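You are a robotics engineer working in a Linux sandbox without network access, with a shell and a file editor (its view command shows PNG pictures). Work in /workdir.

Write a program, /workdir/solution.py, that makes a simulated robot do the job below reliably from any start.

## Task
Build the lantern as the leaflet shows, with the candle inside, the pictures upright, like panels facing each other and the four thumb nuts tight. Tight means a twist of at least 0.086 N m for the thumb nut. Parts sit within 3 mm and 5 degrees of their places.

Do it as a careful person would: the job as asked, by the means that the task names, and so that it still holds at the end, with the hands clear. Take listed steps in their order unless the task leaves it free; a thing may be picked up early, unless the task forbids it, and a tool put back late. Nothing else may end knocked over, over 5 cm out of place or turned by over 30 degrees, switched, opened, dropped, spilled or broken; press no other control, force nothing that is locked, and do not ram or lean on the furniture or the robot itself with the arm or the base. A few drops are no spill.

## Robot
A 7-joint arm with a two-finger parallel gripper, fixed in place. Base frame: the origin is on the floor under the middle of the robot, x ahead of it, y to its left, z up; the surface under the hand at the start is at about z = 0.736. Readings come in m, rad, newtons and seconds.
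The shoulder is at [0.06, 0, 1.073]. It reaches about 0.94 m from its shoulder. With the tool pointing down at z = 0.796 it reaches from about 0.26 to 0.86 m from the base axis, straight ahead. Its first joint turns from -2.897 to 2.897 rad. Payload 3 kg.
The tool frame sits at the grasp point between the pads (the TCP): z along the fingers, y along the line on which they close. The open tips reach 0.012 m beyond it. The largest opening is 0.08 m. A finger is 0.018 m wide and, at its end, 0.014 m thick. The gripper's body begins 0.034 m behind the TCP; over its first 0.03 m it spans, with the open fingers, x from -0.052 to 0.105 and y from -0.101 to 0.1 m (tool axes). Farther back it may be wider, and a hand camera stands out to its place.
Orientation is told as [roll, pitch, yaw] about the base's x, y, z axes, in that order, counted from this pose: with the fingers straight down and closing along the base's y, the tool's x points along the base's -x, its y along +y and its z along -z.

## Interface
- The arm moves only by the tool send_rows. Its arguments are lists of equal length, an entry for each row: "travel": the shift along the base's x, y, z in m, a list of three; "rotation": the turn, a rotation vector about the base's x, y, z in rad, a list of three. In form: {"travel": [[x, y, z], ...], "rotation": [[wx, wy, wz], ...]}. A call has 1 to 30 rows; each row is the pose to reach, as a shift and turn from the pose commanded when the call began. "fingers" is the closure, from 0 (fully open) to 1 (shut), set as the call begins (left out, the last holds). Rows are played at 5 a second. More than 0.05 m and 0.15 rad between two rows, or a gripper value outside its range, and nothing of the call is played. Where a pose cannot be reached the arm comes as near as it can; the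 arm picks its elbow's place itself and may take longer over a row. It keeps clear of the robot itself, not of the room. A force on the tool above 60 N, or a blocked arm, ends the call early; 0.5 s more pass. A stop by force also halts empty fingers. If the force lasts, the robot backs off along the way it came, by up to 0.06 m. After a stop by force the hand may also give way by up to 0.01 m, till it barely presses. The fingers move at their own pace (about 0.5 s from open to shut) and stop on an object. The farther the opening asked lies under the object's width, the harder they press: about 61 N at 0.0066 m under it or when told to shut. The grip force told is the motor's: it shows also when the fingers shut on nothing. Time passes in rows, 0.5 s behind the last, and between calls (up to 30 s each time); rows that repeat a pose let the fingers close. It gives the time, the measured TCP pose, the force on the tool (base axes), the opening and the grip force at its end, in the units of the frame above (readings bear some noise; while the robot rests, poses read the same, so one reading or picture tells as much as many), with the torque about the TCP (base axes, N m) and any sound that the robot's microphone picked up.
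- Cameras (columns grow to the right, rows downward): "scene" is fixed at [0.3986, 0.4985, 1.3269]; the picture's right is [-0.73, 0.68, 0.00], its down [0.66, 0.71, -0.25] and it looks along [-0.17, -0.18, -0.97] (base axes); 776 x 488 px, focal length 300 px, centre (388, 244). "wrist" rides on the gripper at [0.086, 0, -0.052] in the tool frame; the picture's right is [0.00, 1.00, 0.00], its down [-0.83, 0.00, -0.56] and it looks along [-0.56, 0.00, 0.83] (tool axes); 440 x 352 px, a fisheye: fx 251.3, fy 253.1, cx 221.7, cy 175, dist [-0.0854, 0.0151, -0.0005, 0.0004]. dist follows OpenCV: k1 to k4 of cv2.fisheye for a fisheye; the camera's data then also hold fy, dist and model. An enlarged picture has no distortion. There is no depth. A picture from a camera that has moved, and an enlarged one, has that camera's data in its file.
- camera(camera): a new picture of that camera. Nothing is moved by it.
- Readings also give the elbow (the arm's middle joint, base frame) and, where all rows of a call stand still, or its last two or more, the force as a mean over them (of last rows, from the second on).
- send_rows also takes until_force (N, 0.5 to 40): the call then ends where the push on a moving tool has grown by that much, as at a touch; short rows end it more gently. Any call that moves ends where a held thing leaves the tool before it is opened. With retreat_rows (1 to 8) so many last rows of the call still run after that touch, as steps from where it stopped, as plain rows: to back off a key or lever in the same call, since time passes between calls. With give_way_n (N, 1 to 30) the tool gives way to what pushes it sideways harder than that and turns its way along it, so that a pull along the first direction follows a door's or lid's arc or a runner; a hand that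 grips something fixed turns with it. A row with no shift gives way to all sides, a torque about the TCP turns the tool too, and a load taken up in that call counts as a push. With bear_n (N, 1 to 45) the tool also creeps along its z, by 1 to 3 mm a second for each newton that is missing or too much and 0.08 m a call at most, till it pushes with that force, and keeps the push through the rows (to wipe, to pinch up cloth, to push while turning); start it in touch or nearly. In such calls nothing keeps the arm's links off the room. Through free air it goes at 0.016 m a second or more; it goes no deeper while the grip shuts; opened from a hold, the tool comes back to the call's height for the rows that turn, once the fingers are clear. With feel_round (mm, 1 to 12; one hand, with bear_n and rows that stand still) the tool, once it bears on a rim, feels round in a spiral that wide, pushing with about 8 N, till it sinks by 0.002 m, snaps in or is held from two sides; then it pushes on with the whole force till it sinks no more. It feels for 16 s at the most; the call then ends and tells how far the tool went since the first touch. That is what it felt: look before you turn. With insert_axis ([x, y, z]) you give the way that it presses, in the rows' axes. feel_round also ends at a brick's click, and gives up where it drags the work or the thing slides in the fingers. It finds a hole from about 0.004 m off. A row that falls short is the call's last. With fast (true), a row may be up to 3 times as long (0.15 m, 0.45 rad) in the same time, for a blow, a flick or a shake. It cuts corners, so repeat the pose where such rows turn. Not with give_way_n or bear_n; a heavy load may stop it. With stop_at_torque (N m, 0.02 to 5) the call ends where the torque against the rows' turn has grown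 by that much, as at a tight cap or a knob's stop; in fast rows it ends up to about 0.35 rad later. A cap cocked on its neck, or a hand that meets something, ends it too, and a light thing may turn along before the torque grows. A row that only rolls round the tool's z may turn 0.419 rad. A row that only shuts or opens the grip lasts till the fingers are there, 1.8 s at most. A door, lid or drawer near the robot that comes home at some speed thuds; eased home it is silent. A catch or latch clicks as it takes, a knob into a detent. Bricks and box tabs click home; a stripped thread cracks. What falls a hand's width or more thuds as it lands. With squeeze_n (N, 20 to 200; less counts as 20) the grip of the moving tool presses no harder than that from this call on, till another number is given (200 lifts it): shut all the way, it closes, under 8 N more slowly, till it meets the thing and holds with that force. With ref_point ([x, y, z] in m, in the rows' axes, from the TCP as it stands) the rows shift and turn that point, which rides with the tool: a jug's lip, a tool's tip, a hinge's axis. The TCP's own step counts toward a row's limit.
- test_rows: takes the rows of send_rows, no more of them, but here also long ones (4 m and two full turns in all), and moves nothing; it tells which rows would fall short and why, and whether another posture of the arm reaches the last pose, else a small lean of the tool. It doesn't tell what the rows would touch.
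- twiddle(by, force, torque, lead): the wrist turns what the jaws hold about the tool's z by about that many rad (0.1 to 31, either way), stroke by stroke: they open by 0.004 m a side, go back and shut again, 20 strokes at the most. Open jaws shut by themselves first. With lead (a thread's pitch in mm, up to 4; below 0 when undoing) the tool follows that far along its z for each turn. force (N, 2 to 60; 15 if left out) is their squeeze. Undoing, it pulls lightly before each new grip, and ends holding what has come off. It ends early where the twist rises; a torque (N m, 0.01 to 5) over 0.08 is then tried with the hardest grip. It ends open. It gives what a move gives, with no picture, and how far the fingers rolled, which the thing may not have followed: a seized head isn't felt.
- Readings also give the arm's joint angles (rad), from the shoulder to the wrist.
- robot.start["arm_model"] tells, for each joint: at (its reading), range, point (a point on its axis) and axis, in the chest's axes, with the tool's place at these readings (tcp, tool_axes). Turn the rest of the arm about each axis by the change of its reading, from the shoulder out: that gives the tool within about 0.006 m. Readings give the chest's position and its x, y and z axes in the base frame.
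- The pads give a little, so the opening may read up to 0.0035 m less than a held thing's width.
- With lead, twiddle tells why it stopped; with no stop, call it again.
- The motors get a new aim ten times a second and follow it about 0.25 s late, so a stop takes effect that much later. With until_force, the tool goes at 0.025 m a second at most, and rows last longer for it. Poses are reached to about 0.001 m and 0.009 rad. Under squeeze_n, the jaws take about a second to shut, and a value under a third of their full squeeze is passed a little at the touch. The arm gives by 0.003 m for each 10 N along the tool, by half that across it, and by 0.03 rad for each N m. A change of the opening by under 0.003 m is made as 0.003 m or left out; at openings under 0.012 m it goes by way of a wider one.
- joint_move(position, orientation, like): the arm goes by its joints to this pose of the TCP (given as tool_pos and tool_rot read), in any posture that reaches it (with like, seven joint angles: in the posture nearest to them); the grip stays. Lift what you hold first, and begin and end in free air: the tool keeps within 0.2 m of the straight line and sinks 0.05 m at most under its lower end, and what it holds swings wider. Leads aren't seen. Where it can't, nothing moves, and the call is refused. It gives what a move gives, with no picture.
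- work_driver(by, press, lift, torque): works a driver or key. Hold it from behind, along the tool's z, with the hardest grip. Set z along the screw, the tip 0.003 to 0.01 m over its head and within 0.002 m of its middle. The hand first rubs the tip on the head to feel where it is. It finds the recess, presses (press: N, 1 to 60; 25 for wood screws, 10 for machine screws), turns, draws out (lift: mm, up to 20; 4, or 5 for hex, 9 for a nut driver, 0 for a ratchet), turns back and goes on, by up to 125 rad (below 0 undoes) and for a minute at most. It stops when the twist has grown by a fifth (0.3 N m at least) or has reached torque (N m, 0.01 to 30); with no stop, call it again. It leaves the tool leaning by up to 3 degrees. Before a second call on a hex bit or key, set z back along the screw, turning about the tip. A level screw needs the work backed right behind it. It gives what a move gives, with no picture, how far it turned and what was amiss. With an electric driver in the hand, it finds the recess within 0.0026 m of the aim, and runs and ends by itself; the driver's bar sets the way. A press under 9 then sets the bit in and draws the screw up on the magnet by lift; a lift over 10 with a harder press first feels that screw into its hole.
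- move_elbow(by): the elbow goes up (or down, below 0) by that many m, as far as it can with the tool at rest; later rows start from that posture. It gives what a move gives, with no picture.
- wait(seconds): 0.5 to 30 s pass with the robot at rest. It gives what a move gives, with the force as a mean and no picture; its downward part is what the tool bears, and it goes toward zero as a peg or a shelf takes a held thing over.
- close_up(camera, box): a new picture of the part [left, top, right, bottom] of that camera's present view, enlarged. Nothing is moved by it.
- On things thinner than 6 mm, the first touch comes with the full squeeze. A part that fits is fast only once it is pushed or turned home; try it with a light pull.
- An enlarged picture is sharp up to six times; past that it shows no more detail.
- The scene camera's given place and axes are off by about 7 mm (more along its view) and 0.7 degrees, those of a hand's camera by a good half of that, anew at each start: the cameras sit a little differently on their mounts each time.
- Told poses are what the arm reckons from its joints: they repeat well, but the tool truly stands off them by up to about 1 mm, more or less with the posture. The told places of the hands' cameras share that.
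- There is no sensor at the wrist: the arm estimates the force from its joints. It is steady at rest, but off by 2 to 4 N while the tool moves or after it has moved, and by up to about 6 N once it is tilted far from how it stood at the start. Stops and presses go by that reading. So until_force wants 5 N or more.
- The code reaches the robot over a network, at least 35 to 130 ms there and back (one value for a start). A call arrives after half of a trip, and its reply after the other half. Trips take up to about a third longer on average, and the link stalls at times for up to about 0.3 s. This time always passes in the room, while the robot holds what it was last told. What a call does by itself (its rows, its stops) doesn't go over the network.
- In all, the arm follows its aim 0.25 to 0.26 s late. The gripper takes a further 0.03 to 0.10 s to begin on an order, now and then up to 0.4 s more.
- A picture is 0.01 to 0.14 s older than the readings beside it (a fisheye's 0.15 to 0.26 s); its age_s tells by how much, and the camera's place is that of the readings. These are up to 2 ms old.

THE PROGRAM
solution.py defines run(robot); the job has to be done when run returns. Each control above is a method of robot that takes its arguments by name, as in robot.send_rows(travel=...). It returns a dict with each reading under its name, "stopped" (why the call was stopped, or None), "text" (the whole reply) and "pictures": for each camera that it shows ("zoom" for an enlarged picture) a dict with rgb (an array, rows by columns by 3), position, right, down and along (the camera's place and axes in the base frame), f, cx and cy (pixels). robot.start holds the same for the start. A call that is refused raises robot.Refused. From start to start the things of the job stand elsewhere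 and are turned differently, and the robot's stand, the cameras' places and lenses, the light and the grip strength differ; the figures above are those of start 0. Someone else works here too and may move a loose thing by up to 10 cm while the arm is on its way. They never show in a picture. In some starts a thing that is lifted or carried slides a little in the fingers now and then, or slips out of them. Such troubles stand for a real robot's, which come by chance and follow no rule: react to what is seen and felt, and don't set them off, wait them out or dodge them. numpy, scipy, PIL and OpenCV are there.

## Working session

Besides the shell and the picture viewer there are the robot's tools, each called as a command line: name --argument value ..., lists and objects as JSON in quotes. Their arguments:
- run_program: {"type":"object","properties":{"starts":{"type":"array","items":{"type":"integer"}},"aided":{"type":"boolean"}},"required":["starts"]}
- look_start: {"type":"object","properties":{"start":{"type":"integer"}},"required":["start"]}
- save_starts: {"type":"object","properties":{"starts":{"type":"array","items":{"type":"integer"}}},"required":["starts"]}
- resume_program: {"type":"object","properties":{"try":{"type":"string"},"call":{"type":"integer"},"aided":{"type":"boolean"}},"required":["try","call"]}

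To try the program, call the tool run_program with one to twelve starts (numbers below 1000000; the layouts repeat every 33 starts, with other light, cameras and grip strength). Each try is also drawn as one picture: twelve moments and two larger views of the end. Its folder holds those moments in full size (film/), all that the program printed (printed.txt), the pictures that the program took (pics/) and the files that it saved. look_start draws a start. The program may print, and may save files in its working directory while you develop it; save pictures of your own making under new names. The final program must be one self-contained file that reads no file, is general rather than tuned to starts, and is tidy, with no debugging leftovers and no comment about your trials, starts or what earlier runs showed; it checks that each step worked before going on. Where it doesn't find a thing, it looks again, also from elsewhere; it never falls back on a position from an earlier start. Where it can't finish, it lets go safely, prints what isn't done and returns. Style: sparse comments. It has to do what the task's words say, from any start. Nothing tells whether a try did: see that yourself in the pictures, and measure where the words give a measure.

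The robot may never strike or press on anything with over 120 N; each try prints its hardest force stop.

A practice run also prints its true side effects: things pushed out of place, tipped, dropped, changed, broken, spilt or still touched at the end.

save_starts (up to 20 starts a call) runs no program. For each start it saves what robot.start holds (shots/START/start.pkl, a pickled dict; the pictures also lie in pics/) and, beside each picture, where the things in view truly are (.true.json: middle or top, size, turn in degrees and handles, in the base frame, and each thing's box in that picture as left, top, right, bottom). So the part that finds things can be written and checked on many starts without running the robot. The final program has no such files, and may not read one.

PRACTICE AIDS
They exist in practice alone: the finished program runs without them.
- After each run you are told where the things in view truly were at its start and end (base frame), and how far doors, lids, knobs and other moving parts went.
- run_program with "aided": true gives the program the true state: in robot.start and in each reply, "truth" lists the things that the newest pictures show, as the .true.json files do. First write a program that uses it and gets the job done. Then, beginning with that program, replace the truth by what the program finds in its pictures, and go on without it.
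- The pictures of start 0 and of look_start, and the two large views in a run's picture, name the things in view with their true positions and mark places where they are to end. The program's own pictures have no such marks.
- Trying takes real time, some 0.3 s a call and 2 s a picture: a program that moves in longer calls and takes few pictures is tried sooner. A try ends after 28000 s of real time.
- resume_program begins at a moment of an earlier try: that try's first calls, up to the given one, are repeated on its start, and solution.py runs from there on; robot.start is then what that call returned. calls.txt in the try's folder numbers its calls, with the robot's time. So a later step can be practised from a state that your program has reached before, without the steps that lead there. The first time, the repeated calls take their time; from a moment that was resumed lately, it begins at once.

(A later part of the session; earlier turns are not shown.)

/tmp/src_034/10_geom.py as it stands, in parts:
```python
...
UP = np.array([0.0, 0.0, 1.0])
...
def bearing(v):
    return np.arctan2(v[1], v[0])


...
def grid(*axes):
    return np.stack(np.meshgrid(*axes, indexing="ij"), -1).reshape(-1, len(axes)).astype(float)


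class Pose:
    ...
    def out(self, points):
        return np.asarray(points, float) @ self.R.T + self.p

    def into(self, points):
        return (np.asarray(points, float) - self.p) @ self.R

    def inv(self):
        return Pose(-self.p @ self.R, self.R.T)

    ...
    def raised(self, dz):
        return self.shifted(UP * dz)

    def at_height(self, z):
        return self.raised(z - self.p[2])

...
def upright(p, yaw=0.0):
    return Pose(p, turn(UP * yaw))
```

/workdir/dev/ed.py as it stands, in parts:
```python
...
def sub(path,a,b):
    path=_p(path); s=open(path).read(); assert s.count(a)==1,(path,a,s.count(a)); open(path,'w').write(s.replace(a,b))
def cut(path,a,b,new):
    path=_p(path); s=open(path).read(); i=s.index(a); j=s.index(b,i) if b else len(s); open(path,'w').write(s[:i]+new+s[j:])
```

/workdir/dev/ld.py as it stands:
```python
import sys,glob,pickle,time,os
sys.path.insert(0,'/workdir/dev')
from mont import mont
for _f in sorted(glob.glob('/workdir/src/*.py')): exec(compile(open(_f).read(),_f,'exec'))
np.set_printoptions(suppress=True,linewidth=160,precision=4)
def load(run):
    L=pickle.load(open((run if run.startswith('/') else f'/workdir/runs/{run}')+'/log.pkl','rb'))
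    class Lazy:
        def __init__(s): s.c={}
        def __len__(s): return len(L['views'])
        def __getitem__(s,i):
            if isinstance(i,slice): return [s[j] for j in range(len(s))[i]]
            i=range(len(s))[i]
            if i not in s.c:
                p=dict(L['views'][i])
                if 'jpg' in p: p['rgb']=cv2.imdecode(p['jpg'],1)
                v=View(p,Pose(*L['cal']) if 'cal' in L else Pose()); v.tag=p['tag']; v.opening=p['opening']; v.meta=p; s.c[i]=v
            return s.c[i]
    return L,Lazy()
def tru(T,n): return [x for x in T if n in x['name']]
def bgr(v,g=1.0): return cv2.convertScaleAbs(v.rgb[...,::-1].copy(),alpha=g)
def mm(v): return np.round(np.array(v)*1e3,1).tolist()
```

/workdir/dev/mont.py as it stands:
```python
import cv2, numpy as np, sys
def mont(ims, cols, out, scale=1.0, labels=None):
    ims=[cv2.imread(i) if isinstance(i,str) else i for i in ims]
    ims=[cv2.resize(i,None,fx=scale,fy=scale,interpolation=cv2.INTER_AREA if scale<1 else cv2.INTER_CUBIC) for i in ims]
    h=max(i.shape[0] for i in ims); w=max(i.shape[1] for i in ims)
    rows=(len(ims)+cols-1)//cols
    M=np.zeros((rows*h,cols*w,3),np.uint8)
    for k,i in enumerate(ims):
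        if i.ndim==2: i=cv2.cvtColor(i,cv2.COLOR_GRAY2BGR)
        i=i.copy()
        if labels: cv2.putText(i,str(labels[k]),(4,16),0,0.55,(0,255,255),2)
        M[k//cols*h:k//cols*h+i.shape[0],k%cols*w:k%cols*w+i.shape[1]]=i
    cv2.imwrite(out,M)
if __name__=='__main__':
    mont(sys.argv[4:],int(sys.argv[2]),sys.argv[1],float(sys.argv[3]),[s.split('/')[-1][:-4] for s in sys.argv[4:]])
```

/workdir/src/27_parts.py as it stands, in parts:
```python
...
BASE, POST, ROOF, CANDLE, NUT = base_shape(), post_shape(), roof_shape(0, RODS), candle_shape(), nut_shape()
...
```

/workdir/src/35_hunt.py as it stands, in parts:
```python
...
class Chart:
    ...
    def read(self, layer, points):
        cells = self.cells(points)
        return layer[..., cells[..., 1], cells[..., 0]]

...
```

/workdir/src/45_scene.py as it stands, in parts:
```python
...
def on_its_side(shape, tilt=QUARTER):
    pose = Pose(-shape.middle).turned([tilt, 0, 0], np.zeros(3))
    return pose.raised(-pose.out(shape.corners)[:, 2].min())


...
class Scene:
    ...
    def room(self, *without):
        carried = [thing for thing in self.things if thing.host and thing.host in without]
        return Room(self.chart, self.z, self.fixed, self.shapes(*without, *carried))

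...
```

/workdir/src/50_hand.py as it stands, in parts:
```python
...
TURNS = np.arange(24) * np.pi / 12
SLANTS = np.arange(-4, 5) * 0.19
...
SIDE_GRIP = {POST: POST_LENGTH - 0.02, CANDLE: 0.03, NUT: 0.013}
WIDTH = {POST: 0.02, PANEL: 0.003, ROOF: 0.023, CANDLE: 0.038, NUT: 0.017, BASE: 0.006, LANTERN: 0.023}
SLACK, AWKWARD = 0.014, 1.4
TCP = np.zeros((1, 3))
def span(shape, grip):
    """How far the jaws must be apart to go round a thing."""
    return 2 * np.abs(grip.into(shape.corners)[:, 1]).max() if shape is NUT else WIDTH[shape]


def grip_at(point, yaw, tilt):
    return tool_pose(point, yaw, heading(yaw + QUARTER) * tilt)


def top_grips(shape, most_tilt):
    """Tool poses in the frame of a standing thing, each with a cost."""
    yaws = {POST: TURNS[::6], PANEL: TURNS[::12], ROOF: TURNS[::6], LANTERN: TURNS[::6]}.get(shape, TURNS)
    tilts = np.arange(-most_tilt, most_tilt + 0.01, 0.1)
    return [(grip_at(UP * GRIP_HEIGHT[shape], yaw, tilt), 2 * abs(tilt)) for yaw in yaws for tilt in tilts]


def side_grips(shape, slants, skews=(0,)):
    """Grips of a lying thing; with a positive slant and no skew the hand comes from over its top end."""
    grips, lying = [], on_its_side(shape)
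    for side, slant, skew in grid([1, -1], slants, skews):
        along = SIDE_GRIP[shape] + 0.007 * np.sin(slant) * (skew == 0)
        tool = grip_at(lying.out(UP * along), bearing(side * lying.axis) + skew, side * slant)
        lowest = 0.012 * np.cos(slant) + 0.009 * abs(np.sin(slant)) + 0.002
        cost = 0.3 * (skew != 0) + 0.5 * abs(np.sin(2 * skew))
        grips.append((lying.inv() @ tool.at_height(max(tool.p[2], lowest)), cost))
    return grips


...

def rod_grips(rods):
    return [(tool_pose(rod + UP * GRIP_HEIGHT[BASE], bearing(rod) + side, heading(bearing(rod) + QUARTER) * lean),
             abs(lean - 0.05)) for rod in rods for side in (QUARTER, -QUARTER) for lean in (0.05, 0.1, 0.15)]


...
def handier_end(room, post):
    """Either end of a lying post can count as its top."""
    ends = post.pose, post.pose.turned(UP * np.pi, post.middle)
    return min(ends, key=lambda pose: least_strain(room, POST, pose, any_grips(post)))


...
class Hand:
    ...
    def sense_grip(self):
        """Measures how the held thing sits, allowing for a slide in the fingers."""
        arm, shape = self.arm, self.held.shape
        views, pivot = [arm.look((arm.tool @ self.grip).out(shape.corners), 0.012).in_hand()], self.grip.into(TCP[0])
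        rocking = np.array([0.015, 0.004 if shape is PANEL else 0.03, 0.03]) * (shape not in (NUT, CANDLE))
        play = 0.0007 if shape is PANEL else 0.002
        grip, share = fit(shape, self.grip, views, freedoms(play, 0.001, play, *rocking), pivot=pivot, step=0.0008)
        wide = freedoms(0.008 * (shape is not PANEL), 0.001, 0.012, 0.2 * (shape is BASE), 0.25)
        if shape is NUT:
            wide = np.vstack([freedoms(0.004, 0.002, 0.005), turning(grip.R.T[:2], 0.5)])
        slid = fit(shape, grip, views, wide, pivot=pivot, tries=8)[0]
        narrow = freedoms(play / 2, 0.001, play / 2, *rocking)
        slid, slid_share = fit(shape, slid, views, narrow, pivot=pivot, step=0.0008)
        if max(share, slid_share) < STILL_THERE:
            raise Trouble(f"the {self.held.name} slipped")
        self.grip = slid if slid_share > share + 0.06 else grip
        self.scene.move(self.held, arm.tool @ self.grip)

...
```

View /workdir/v/a.png

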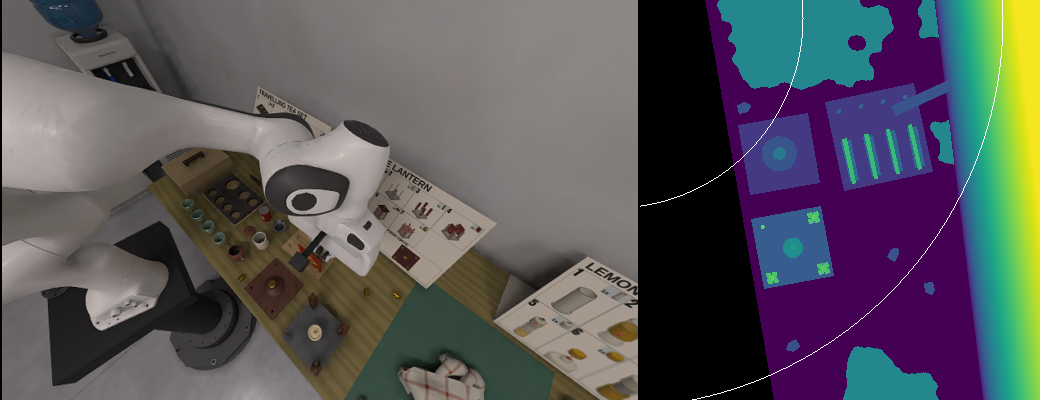

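```bash
cd /workdir && cat dev/drops.py | head -30; for r in 042 048 049 051; do timeout 300 python3 dev/drops.py $r; done 2>&1 | cut -c1-170; cat dev/t11.py
```

```text
import pickle,sys,glob,re,numpy as np
for r in sys.argv[1:]:
  for d in sorted(glob.glob(f'runs/{r}_start*')):
    L=pickle.load(open(d+'/log.pkl','rb')); T=dict(L.get('truths',[]))
    for c,t in L.get('texts',[]):
        if 'left the tool' in t or 'shut on nothing' in t or 'thud' in t:
            pos=re.search(r'tool_pos: (.*)',t).group(1)
            a=T.get(c-1,[]); b=T[min([k for k in T if k>=c+20] or [max(T)])]
            p=np.array(eval(pos))
            def key(x): return (x['name'],tuple(np.round(x['centre'],2)))
            moved=[x for x in b if not any(x['name']==y['name'] and np.abs(np.subtract(x['centre'],y['centre'])).max()<.0025 for y in a)]
            prev=[tt for cc,tt in L['texts'] if cc<c][-1]; pp=np.array(eval(re.search(r'tool_pos: (.*)',prev).group(1)))
            held=min(a,key=lambda x:np.linalg.norm((np.array(x['centre'])-pp)*[1,1,.2]))
            print(d[5:],c,held['name'],held['centre'],'tool moved',np.round(p-pp,3).tolist(),'thud' in t,'->',[(x['centre'],x.get('size')) for x in moved if x['name']==held['name']])
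042_start1065 444 thumb nut [0.447, 0.396, 0.941] tool moved [0.036, -0.009, 0.001] True -> [([0.494, 0.476, 0.758], [0.018, 0.018, 0.024])]
042_start1065 779 thumb nut [0.414, 0.381, 0.787] tool moved [0.006, -0.002, 0.154] True -> [([0.374, 0.403, 0.758], [0.018, 0.018, 0.024])]
042_start1071 268 grooved post [0.471, 0.546, 0.819] tool moved [0.046, -0.06, 0.167] True -> [([0.492, 0.517, 0.819], [0.02, 0.02, 0.125])]
042_start1074 612 thumb nut [0.518, 0.279, 0.775] tool moved [-0.027, 0.054, 0.174] True -> [([0.367, 0.347, 0.745], [0.018, 0.018, 0.024])]
042_start1077 232 grooved post [0.552, -0.177, 0.802] tool moved [-0.0, 0.0, 0.098] False -> []
042_start1077 271 grooved post [0.552, -0.177, 0.802] tool moved [-0.001, -0.001, 0.097] False -> []
042_start1077 310 grooved post [0.552, -0.178, 0.802] tool moved [-0.001, -0.0, 0.098] False -> []
042_start1077 623 thumb nut [0.412, -0.477, 0.896] tool moved [0.003, -0.001, 0.054] False -> []
048_start1100 74 thumb nut [0.535, 0.388, 0.772] tool moved [0.062, -0.039, 0.005] False -> [([0.584, 0.357, 0.743], [0.018, 0.018, 0.024])]
048_start1103 190 grooved post [0.309, 0.543, 0.81] tool moved [-0.0, -0.0, 0.097] False -> []
048_start1103 231 grooved post [0.31, 0.543, 0.81] tool moved [0.0, -0.001, 0.126] False -> []
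048_start1106 184 grooved post [0.39, 0.555, 0.802] tool moved [0.0, -0.0, 0.097] False -> []
048_start1106 770 thumb nut [0.485, 0.352, 0.77] tool moved [-0.0, -0.001, 0.08] False -> [([0.471, 0.364, 0.74], [0.018, 0.018, 0.024])]
048_start1121 741 thumb nut [0.519, 0.284, 0.78] tool moved [-0.004, 0.004, 0.086] True -> [([0.523, 0.288, 0.75], [0.018, 0.018, 0.024])]
049_start1134 97 lantern base [0.636, 0.46, 0.843] tool moved [0.005, -0.06, 0.004] False -> [([0.636, 0.417, 0.831], [0.14, 0.14, 0.162])]
049_start1134 141 lantern base [0.628, 0.407, 0.845] tool moved [0.058, -0.057, 0.011] False -> [([0.654, 0.389, 0.831], [0.14, 0.14, 0.162])]
049_start1134 536 thumb nut [0.529, 0.322, 0.789] tool moved [0.006, 0.004, 0.153] True -> [([0.537, 0.406, 0.759], [0.018, 0.018, 0.024])]
049_start1134 597 thumb nut [0.705, 0.296, 0.915] tool moved [0.001, 0.002, 0.033] False -> []
049_start1143 335 red lantern panel [0.617, -0.268, 0.799] tool moved [-0.166, -0.131, 0.17] True -> [([0.486, -0.418, 0.773], [0.09, 0.003, 0.12])]
049_start1146 108 battery candle [0.749, 0.271, 0.779] tool moved [0.001, 0.001, 0.103] False -> []
049_start1149 346 cream lantern panel [0.504, 0.459, 0.807] tool moved [-0.001, 0.0, 0.089] False -> [([0.506, 0.462, 0.807], [0.09, 0.003, 0.12])]
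049_start1152 60 battery candle [0.221, -0.434, 0.777] tool moved [0.0, -0.0, 0.0] True -> [([0.258, -0.397, 0.025], [0.038, 0.038, 0.066])]
049_start1152 91 thumb nut [0.471, -0.682, 0.755] tool moved [-0.0, 0.0, 0.03] False -> [([0.475, -0.683, 0.755], [0.018, 0.018, 0.024])]
049_start1153 244 grooved post [0.232, 0.643, 0.818] tool moved [0.001, -0.0, 0.107] False -> []
049_start1153 283 grooved post [0.232, 0.643, 0.818] tool moved [0.0, -0.0, 0.097] False -> []
049_start1153 359 grooved post [0.232, 0.687, 0.818] tool moved [0.0, -0.0, 0.117] False -> []
051_start1175 234 grooved post [0.406, -0.415, 0.815] tool moved [-0.036, -0.128, 0.168] True -> [([0.379, -0.513, 0.806], [0.02, 0.02, 0.125])]
051_start1175 583 thumb nut [0.219, -0.66, 0.909] tool moved [0.003, -0.002, 0.052] False -> [([0.205, -0.672, 0.909], [0.018, 0.018, 0.024])]
051_start1176 238 grooved post [0.64, -0.158, 0.802] tool moved [-0.055, -0.05, 0.169] True -> [([0.674, -0.16, 0.748], [0.02, 0.02, 0.125])]
051_start1179 636 thumb nut [0.422, 0.371, 0.785] tool moved [0.019, -0.004, 0.162] True -> [([0.463, 0.426, 0.755], [0.018, 0.018, 0.024])]
051_start1185 198 lantern base [0.6, -0.655, 0.838] tool moved [-0.003, -0.002, 0.061] False -> [([0.585, -0.641, 0.827], [0.14, 0.14, 0.162])]
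051_start1185 239 battery candle [0.48, -0.6, 0.779] tool moved [0.0, -0.001, 0.08] False -> [([0.476, -0.599, 0.779], [0.038, 0.038, 0.066])]
051_start1185 289 battery candle [0.454, -0.594, 0.779] tool moved [0.0, 0.0, 0.02] False -> [([0.45, -0.593, 0.779], [0.038, 0.038, 0.066])]
051_start1185 342 thumb nut [0.463, -0.532, 0.755] tool moved [0.0, 0.0, 0.051] False -> [([0.44, -0.529, 0.755], [0.018, 0.018, 0.024])]
051_start1185 442 red lantern panel [0.526, -0.507, 0.814] tool moved [0.0, 0.0, 0.066] False -> []
"""dry run of the planner on saved scenes. N:k = perturbed start; DROP=n: n random drops of the last nut"""
from off import *
import re
def builder(sc,out):
    class A:
        aim=tool_pose(sc.middle+UP*.35,bearing(sc.middle)); opening=.03
        def glide(s,*g,**k):
            s.top=max(p.p[2] for p in g); s.short=max(norm(within_reach(p).p-p.p) for p in g); s.aim=g[-1]
            if s.short>.003: out.append('SHORT%.0f'%(s.short*1e3))
        def raise_elbow(s):pass
        square_elbow=raise_elbow
    a=A(); b=Builder(a,sc); h=b.hand
    def clr(t,tool): return sc.room(t).clearance(tool,WIDTH[t.shape]+.012)*1e3
    def take(t,g):
        a.opening=WIDTH[t.shape]+SLACK; h.travel((t.pose@g).raised(.04)); a.aim=t.pose@g; a.opening=WIDTH[t.shape]
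        out.append('%s(%.0f°,%.0f'%(t.name[:3] if t.shape is not NUT or t.standing else 'n%d'%sc.nuts.index(t),np.degrees(np.pi-a.aim.tilt),clr(t,a.aim))); h.held,h.grip,t.host=t,g.inv(),None
    def sd(goal):
        t=h.held; h.travel((goal@h.grip.inv()).raised(.02)); tool=goal@h.grip.inv()
        out.append('>%.0f°,%.0f h%.0f d%.0f %s)'%(np.degrees(np.pi-tool.tilt),clr(t,tool),(a.top-tool.p[2])*1e3,norm(goal.p-t.pose.p)*1e3,'up' if goal.tilt<.5 else 'LIE'))
        sc.move(t,goal); h.held=None; a.aim=tool.raised(.04)
    def install(things,slots):
        if b.occupant(things,slots[0],.002): return
        s=sc.base.pose.inv()@h.take_one([t for t in things if t.host is not sc.base],[sc.base.pose@q for q in slots],GATES[things[0].shape][0]+.016); t=h.held; tool=sc.base.pose@s@h.grip.inv(); h.travel(tool.raised(GATES[t.shape][0]+.014))
        out.append('>%.0f°,%.0f)'%(np.degrees(np.pi-tool.tilt),clr(t,tool)))
        if t.shape is NUT:
            w=[strain(sc.room(t),tool_pose(tool.p,middle_yaw(tool.p)+y),.028,.004) for y in np.linspace(-HALF_ROLL,HALF_ROLL,9)]
            if max(w)>3: out.append('SWEEP%s'%np.round(w,1))
        t.pose,t.host=sc.base.pose@s,sc.base; h.held=None; a.aim=tool.raised(.04)
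    h.take=take; h.set_down=sd; h.sense_grip=lambda:0; b.measure_base=lambda *a:0; b.install=install; b.tighten=lambda n:0
    b.screw_on=lambda rod: install(sc.nuts,[upright(rod+UP*(ROOF_TOP+THREAD),y) for y in TURNS])
    return b
def attempt(b,act,args,out):
    for b.hand.doubts in range(5):
        try:
            if b.hand.doubts: b.bring_base()
            act(*args); return True
        except Trouble as e: out.append('TROUBLE%d %s;'%(b.hand.doubts,str(e)[9:22]))
    out.append('STUCK')
def brief(out):
    if not os.environ.get('FULL'): return 'moves %d'%sum('(' in o for o in out)+' early '+''.join(o[:2] for o in out[:out.index('|') if '|' in out else 99] if '(' in o)+' tight %d '%sum(bool(re.search(r'°,[02]\b',o)) for o in out)+' '.join(o for o in out if o[0] in 'ST')
    return re.sub(r'(pos|pan|roo|nut)\([026]°,(2|4|8|14|22|34)>[06]°,(8|14|22|34)\) ?','',' '.join(out).replace(' >','>'))
def dry(sc,name):
    out=[]; b=builder(sc,out); im=None; olds=[sc.base.pose.out(SQUARE*.07)]
    for nm,act,args in b.steps():
        last=[n for n in sc.nuts if not n.host]
        if len(last)==1 and os.environ.get('DROP'): return drops(sc,b,last[0],act,args,out,name)
        if not attempt(b,act,args,out): break
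        if nm=='base': im=plot(sc,olds)
        if act==b.make_room: out.append('|')
    return brief(out),im if im is not None else plot(sc)
def drops(sc,b,n,act,args,out,name):
    rng=np.random.default_rng([int(name),int(os.environ.get('SEED',0))]); keep=[(t,t.pose,t.host) for t in sc.things]; room=sc.room(n); im=plot(sc); res=''; o=n.middle
    solid=Room(sc.chart,sc.z,sc.fixed*(sc.fixed!=np.float32(CLUTTER_HEIGHT)),sc.shapes(n)).heights; gaps=room.gaps
    while len(res)<int(os.environ['DROP']):
        for t,p,h in keep: t.pose,t.host=p,h
        sc.site=None
        u=np.clip(rng.uniform(-.6,1.4),0,1); c=o+u*(sc.base.pose.p-o)+rng.normal(0,.06,3); loc=sc.base.pose.into(c); roof=np.abs(loc[:2]).max()<.064; c[2]=sc.z+ROOF_TOP*roof
        p=upright(c,rng.uniform(0,7))@on_its_side(NUT); k=p.out(NUT.corners)
        if sc.chart.read(solid,k).max()>(ROOF_TOP+.004)*roof or sc.chart.read(sc.inland,c)<0 or (not roof and sc.chart.read(gaps,c)<.002) or norm((c-SHOULDER)[:2])>.87: continue
        n.pose=p; del out[:]; ok=attempt(b,act,args,out); r='X' if not ok else 'L' if any('lan' in x for x in out) else 'd' if any('TROU' in x for x in out) else '.'; res+=r
        if r!='.' and os.environ.get('FULL'): print('  ',r,c.round(3),brief(out))
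        q=sc.chart.cells(c); cv2.circle(im,(int(q[0]-40),int(sc.chart.size-1-q[1]-40)),4,{'X':(0,0,255),'L':(0,165,255),'d':(255,0,255),'.':(255,255,255)}[r],-1)
    return res,im
def scene(s):
    n,_,k=str(s).partition(':'); sc=ck(f'/workdir/scenes/{n}.pkl')
    if k:
        rng=np.random.default_rng([int(n),int(k)]); t=([sc.candle]*3+sc.nuts+[sc.base,sc.roof])[rng.integers(9)]; gaps=sc.room(t).gaps
        for _ in range(300):
            p=t.pose.turned(UP*rng.uniform(-1,1)).shifted(rng.uniform(.04,.1)*heading(rng.uniform(0,7))); c=p.out(np.vstack([t.shape.points,t.shape.corners]))
            if sc.chart.read(np.minimum(gaps,sc.inland),c).min()>.012 and norm((p.p-SHOULDER)[:2])<.865: t.pose=p; break
    return sc
def job(s):
    t=time.time(); o,im=dry(scene(s),s); print(s,round(time.time()-t),o,flush=True); return im
if __name__=='__main__':
    import multiprocessing as mp
    cv2.setNumThreads(0); names=sys.argv[1:] or S
    mont(mp.Pool(2).map(job,names,1),4,'/workdir/v/a.png',.9,names)
```

```bash
cd /workdir && cat src/27_parts.py | sed -n 1,115p; cat dev/ed.py; head -20 dev/viz.py | cut -c1-200
```

```text
# ---------------------------------------------------------------- the parts, each with its origin under its middle

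PLATE, SEAT, STUD_FOOT, ROD_TOP = 0.024, 0.020, 0.153, 0.162
RODS = SQUARE * 0.052
POST_LENGTH, PANEL_HEIGHT, ROOF_PLATE, BOARD = 0.125, 0.12, 0.008, 0.008
POST_TOP = SEAT + POST_LENGTH
ROOF_TOP = POST_TOP + ROOF_PLATE
PANEL_HALF = np.array([0.045, 0.0015, 0])
NUT_RADIUS, NUT_BODY, ON_CONE = 0.0088, 0.016, 2.275


def base_shape():
    shape = Shape(0.008).box(0.07, PLATE)
    shape.ring(0.02, PLATE, 32)
    for rod in RODS:
        shape.loop(rod + SQUARE * 0.0106 + UP * PLATE, 0.004)
        shape.lathe([(0.0028, PLATE), (0.0028, 0.152)], rod)
        shape.lathe([(0.003, 0.152), (0.003, 0.161), (0.002, ROD_TOP)], rod, 0.003)
        shape.ring(0.002, ROD_TOP, 10, rod)
    return shape


def stud_shape():
    shape = Shape(0.001)
    shape.lathe([(0.003, -0.008), (0.003, -0.001), (0.002, 0)])
    shape.ring(0.002, 0, 12)
    return shape


def post_shape():
    shape = Shape(0.012)
    side = [[0.01, -0.01, 0], [0.01, -0.0021, 0], [0.0058, -0.0021, 0], [0.0058, 0.0021, 0], [0.01, 0.0021, 0]]
    section = np.vstack([upright([0, 0, 0], k * QUARTER).out(side) for k in range(4)])
    for z in (0, POST_LENGTH):
        shape.loop(section + UP * z, 0.002)
        shape.ring(0.0033, z, 16)
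    for corner in section[np.abs(section).max(1) > 0.009]:
        shape.line(corner, corner + UP * POST_LENGTH)
    shape.block([-0.0058, -0.0058, 0], [0.0058, 0.0058, POST_LENGTH])
    for corner in SQUARE:
        shape.block(corner * 0.0021, corner * 0.01 + UP * POST_LENGTH)
    return shape


def panel_shape():
    shape = Shape(0.005).box(PANEL_HALF, PANEL_HEIGHT)
    for corner in grid([-PANEL_HALF[0], PANEL_HALF[0]], [0.001], [0, PANEL_HEIGHT]):
        shape.line(corner, corner * [1, -1, 1], 0.0002)
    return shape


def roof_shape(foot, holes=()):
    shape, top = Shape(0.006).box(0.07, ROOF_PLATE, Pose(UP * foot)), foot + ROOF_PLATE
    for hole in holes:
        shape.ring(0.0036, top, 16, hole)
    shape.ring(0.036, top, 24)
    shape.solid(np.vstack([circle(0.035, top, 12), circle(0.008, top + 0.012, 12)]))
    shape.lathe(np.add([(0.01, 0.019), (0.012, 0.021), (0.012, 0.034), (0.01, 0.037)], (0, top)), spacing=0.006)
    return shape


def lantern_shape():
    shape = roof_shape(POST_TOP).box(0.07, PLATE)
    shape.block([-0.062, -0.062, PLATE], [0.062, 0.062, POST_TOP])
    return shape


def candle_shape():
    shape = Shape(0.004)
    shape.lathe([(0.0191, 0), (0.0191, 0.048)])
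    for radius, z, count in (0.0191, 0, 32), (0.0191, 0.0485, 24), (0.016, 0.0497, 16):
        shape.ring(radius, z, count)
    shape.lathe([(0.002, 0.046), (0.0044, 0.0536), (0.001, 0.066)], spacing=0.003)
    return shape


def pads_shape(opening):
    shape = Shape(0.0005)
    edges = ([(0.0095, -0.005), (0.0095, 0.0095)], [(0.001, 0.0099), (0.0135, 0.01)],
             [(0.001, -0.0054), (0.0135, -0.0054)])
    for side, ends in itertools.product((1, -1), edges):
        shape.line(*[[0.00875, side * (opening / 2 + y), z] for y, z in ends])
    return shape


def nut_shape():
    shape = Shape(0.0015)
    shape.lathe([(NUT_RADIUS, 0), (NUT_RADIUS, NUT_BODY), (0.004, 0.021)])
    shape.lathe([(0.004, 0.021), (0.002, 0.024)])
    for radius, z, count in (NUT_RADIUS, 0, 32), (0.0032, 0, 10), (NUT_RADIUS, NUT_BODY, 16), (0.002, 0.024, 10):
        shape.ring(radius, z, count)
    return shape


SLOT, RACK_ROWS = 0.025, np.arange(4) * 0.045 - 0.0675
RACK_POSTS = [Pose([-0.067, y, BOARD]) for y in RACK_ROWS]
RACK_PANELS = [Pose([0.035, y + 0.0005, BOARD], turn([0.033, 0, 0])) for y in RACK_ROWS]


def rack_shape(filled):
    shape = Shape(0.012).box(0.09, BOARD)
    for post, panel in zip(RACK_POSTS, RACK_PANELS):
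        shape.block(panel.p - [0.04, 0.009, 0], panel.p + [0.04, 0.009, SLOT])
        shape.block(post.p - [0.003, 0.003, 0], post.p + [0.003, 0.003, SLOT])
        if filled:
            shape.box(0.01, POST_LENGTH, post)
            shape.box(PANEL_HALF, PANEL_HEIGHT, panel)
    return shape


BASE, POST, ROOF, CANDLE, NUT = base_shape(), post_shape(), roof_shape(0, RODS), candle_shape(), nut_shape()
STUD, PANEL, LANTERN = stud_shape(), panel_shape(), lantern_shape()
RACK, FULL_RACK = rack_shape(False), rack_shape(True)


def _p(path): 
    import glob
    return path if '/' in path else glob.glob('/workdir/src/%s*'%path)[0]
def sub(path,a,b):
    path=_p(path); s=open(path).read(); assert s.count(a)==1,(path,a,s.count(a)); open(path,'w').write(s.replace(a,b))
def cut(path,a,b,new):
    path=_p(path); s=open(path).read(); i=s.index(a); j=s.index(b,i) if b else len(s); open(path,'w').write(s[:i]+new+s[j:])
from ld import *
def draw(v,items,g=1.4,edges=False,others=()):
    im=bgr(v,g)
    if edges:
        c,r=np.rint(v.edges[0]).astype(int).T; im[r,c]=(255,160,0)
    for sh,po in items:
        t=Trace(sh,po,v,others)
        if not len(t.points): continue
        t.place(po,freedoms(x=1),np.zeros(3)); d=t.misses()[1]
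        for u,e in zip(t.pixels,d): cv2.circle(im,tuple(np.rint(u*16).astype(int)),16,(0,255,0) if e<1.5 else (255,0,255),-1,cv2.LINE_AA,4)
    return im
def setcal(V,c):
    for v in V: v.eye=v.told@c
S=[0,1,3,5,9,13,16,20,21,25,26,30]
def P(t): return upright(t['centre'][:2]+[t['foot_top_z'][0]],np.radians(t['yaw']))
def get(s):
    L,V=load(f'010_start{s}'); p,R,pts=pickle.load(open(f'/workdir/runs/010_start{s}/cal.pkl','rb')); setcal(V,Pose(p,R)); T=L['truth']
    red=tru(T,'red')[0]; z=tru(T,'base')[0]['foot_top_z'][0]
    K=upright(red['centre'][:2]+[z],np.radians(red['yaw']))@Pose([-.035,.0687,0])
    return L,V,T,K,pts
```

```bash
cd /workdir && cp -r src /tmp/src051 && PYTHONPATH=dev python3 - <<'E'
from ed import *
sub('dev/t11.py',"""        last=[n for n in sc.nuts if not n.host]
""","""        last=[n for n in sc.nuts if not n.host]
        if os.environ.get('POST'): last=[p for p in sc.posts if p.host is sc.rack]
""")
sub('dev/t11.py',"""        p=upright(c,rng.uniform(0,7))@on_its_side(NUT); k=p.out(NUT.corners)
        if sc.chart""","""        p=upright(c,rng.uniform(0,7))@on_its_side(NUT); k=p.out(NUT.corners)
        if n.shape is POST:
            c[2]=sc.z; p=upright(c,rng.uniform(0,7))@on_its_side(POST); h=sc.chart.read(room.heights,p.out(POST.points))
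            if h.max()>.026 or (h>h.max()-.002).mean()<.55 or sc.chart.read(sc.inland,c)<0.01: continue
            n.pose=p.raised(h.max()); n.host=None; p=handier_end(room,n)
        elif sc.chart""")
E
cd dev; grep -n "src" ld.py | head -3; POST=1 DROP=8 timeout 570 python3 t11.py 0 1 3 5 9 13 16 20 21 25 26 30
```

```text
4:for _f in sorted(glob.glob('/workdir/src/*.py')): exec(compile(open(_f).read(),_f,'exec'))
0 87 XXdXXXXX
1 89 dXXXdX.d
3 73 dXX.XdXd
5 74 X.XXXXXX
9 75 XdXXXXX.
13 102 ddXXXXXX
20 88 X...XXXX
16 123 XX.XXXXX
25 64 ..X.dX..
21 71 .XXXXX.X
26 118 XXXddXX.
```

View /workdir/v/a.png

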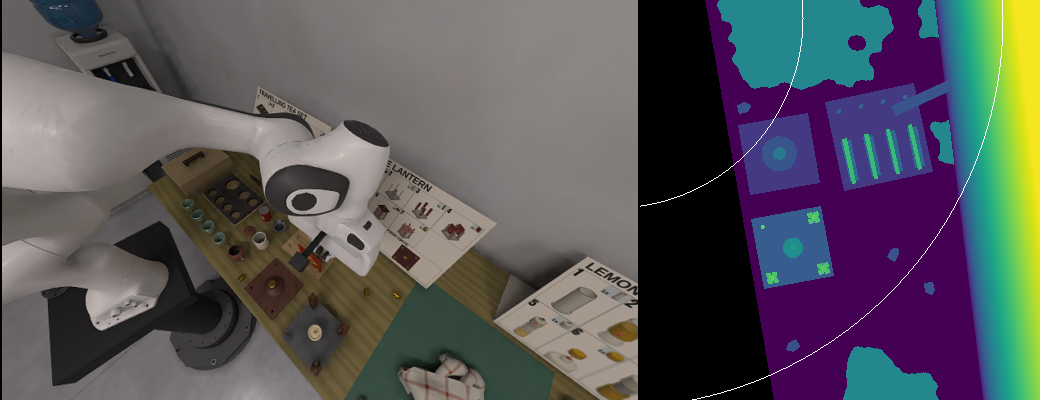

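```bash
cd /workdir && PYTHONPATH=dev python3 - <<'E'
from ed import *
sub('50','''    return 2 * np.abs(grip.into(shape.corners)[:, 1]).max() if shape is NUT else WIDTH[shape]
''','''    if shape is NUT:
        return 2 * np.abs(grip.into(shape.corners)[:, 1]).max()
    skew = np.arcsin(abs(grip.R[2, 1]))
    return WIDTH[shape] / np.cos(skew) + FINGER_WIDTH * np.tan(skew)
''')
sub('50','SLACK, AWKWARD = 0.014, 1.4','SLACK, FINGER_WIDTH, AWKWARD = 0.014, 0.018, 1.4')
cut('50','def side_grips','def rod_grips','''def side_grips(shape, slants, skews=(0,), shifts=(0,)):
    """Grips of a lying thing; with a positive slant and no skew the hand comes from over its top end."""
    grips, lying = [], on_its_side(shape)
    for side, slant, skew, shift in grid([1, -1], slants, skews, shifts):
        along = SIDE_GRIP[shape] + 0.007 * np.sin(slant) * (skew == 0) + shift
        tool = grip_at(lying.out(UP * along), bearing(side * lying.axis) + skew, side * slant)
        lowest = 0.012 * np.cos(slant) + FINGER_WIDTH / 2 * abs(np.sin(slant)) + 0.002
        cost = 0.3 * (skew != 0) + 0.5 * abs(np.sin(2 * skew))
        grips.append((lying.inv() @ tool.at_height(max(tool.p[2], lowest)), cost))
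    return grips


def any_grips(thing):
    if thing.standing:
        return top_grips(thing.shape, 0.6)
    if thing.shape is POST:
        return side_grips(POST, SLANTS[::2], np.arange(-3, 4) * 0.33, [0, -0.0425, -0.085])
    return side_grips(thing.shape, SLANTS, TURNS[:12] if thing.shape is NUT else [-0.4, 0, 0.4])


''')
E
cd dev; (POST=1 DROP=8 timeout 3000 python3 t11.py 0 1 3 5 9 13 16 20 21 25 26 30 > /tmp/mc.txt 2>&1 &) ; sleep 570; cat /tmp/mc.txt
```

```text
1 84 XdXX...d
0 85 X.X.XXX.
3 70 dX..X.d.
5 94 X.X.dXXX
9 120 XdXdX.XX
13 117 .Xdd.X.X
20 102 .X.X..dX
16 144 XX.XdX.X
21 68 ..X....X
25 54 ..X.....
```

```bash
cd /workdir && sleep 100; cat /tmp/mc.txt | tail -2; sed -n 1,75p src/25_fit.py
```

```text
26 107 dXX...X.
30 185 XdXX.ddd
# ---------------------------------------------------------------- shapes and their fit to pictures

STIFFNESS = 8
SQUARE = np.array([[1, 1, 0], [-1, 1, 0], [-1, -1, 0], [1, -1, 0]], float)


def circle(radius, z, count=24):
    return np.array([radius * heading(a) + z * UP for a in np.arange(count) * 2 * np.pi / count])


class Shape:
    """Sampled edges, turned surfaces with moving outlines, and convex solids that hide things."""

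    def __init__(self, spacing):
        self.spacing = spacing
        self.points, self.tangents = np.zeros((0, 3)), np.zeros((0, 3))
        self.turned = np.zeros((0, 5))
        self.solids = []

    def line(self, a, b, spacing=None):
        a, b = np.array(a, float), np.array(b, float)
        count = max(2, round(norm(b - a) / (spacing or self.spacing)))
        self.points = np.vstack([self.points, a + np.outer((np.arange(count) + 0.5) / count, b - a)])
        self.tangents = np.vstack([self.tangents, np.tile(unit(b - a), (count, 1))])

    def loop(self, corners, spacing=None):
        for a, b in zip(corners, np.roll(corners, -1, 0)):
            self.line(a, b, spacing)

    def ring(self, radius, z, count, at=(0, 0, 0)):
        self.points = np.vstack([self.points, circle(radius, z, count) + at])
        self.tangents = np.vstack([self.tangents, np.cross(UP, circle(1, 0, count))])

    def solid(self, corners):
        self.solids.append((np.array(corners), np.unique(ConvexHull(corners).equations.round(7), axis=0)))

    def block(self, low, high):
        self.solid(grid(*zip(low, high)))

    def box(self, half, height, at=Pose()):
        foot, top = at.out(SQUARE * half), at.out(SQUARE * half + UP * height)
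        self.loop(top)
        self.loop(foot)
        for a, b in zip(foot, top):
            self.line(a, b)
        self.solid(np.vstack([foot, top]))
        return self

    def lathe(self, profile, at=(0, 0, 0), spacing=None):
        for (r0, z0), (r1, z1) in zip(profile, profile[1:]):
            count = round((z1 - z0) / (spacing or self.spacing))
            for t in (np.arange(count) + 0.5) / max(count, 1):
                row = [at[0], at[1], z0 + t * (z1 - z0), r0 + t * (r1 - r0), (r1 - r0) / (z1 - z0)]
                self.turned = np.vstack([self.turned, row])
        self.solid(np.vstack([circle(r, z, 16) for r, z in profile]) + at)

    @cached_property
    def corners(self):
        return np.vstack([corners for corners, _ in self.solids])

    @cached_property
    def middle(self):
        return (self.corners.min(0) + self.corners.max(0)) / 2

    def outline(self, eye):
        centre, radius, slope = self.turned[:, :3], self.turned[:, 3:4], self.turned[:, 4:]
        sight = (eye - centre) * [1, 1, 0]
        cosine = (radius + slope * (eye[2] - centre[:, 2:])) / (norm(sight)[:, None] + 1e-9)
        seen = np.abs(cosine[:, 0]) < 0.95
        points, tangents = [self.points], [self.tangents]
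        for side in (1, -1):
            outward = cosine * unit(sight) + side * np.sqrt(np.abs(1 - cosine ** 2)) * np.cross(UP, unit(sight))
            points.append((centre + radius * outward)[seen])
            tangents.append(unit(UP + slope * outward)[seen])
        return np.vstack(points), np.vstack(tangents)
```

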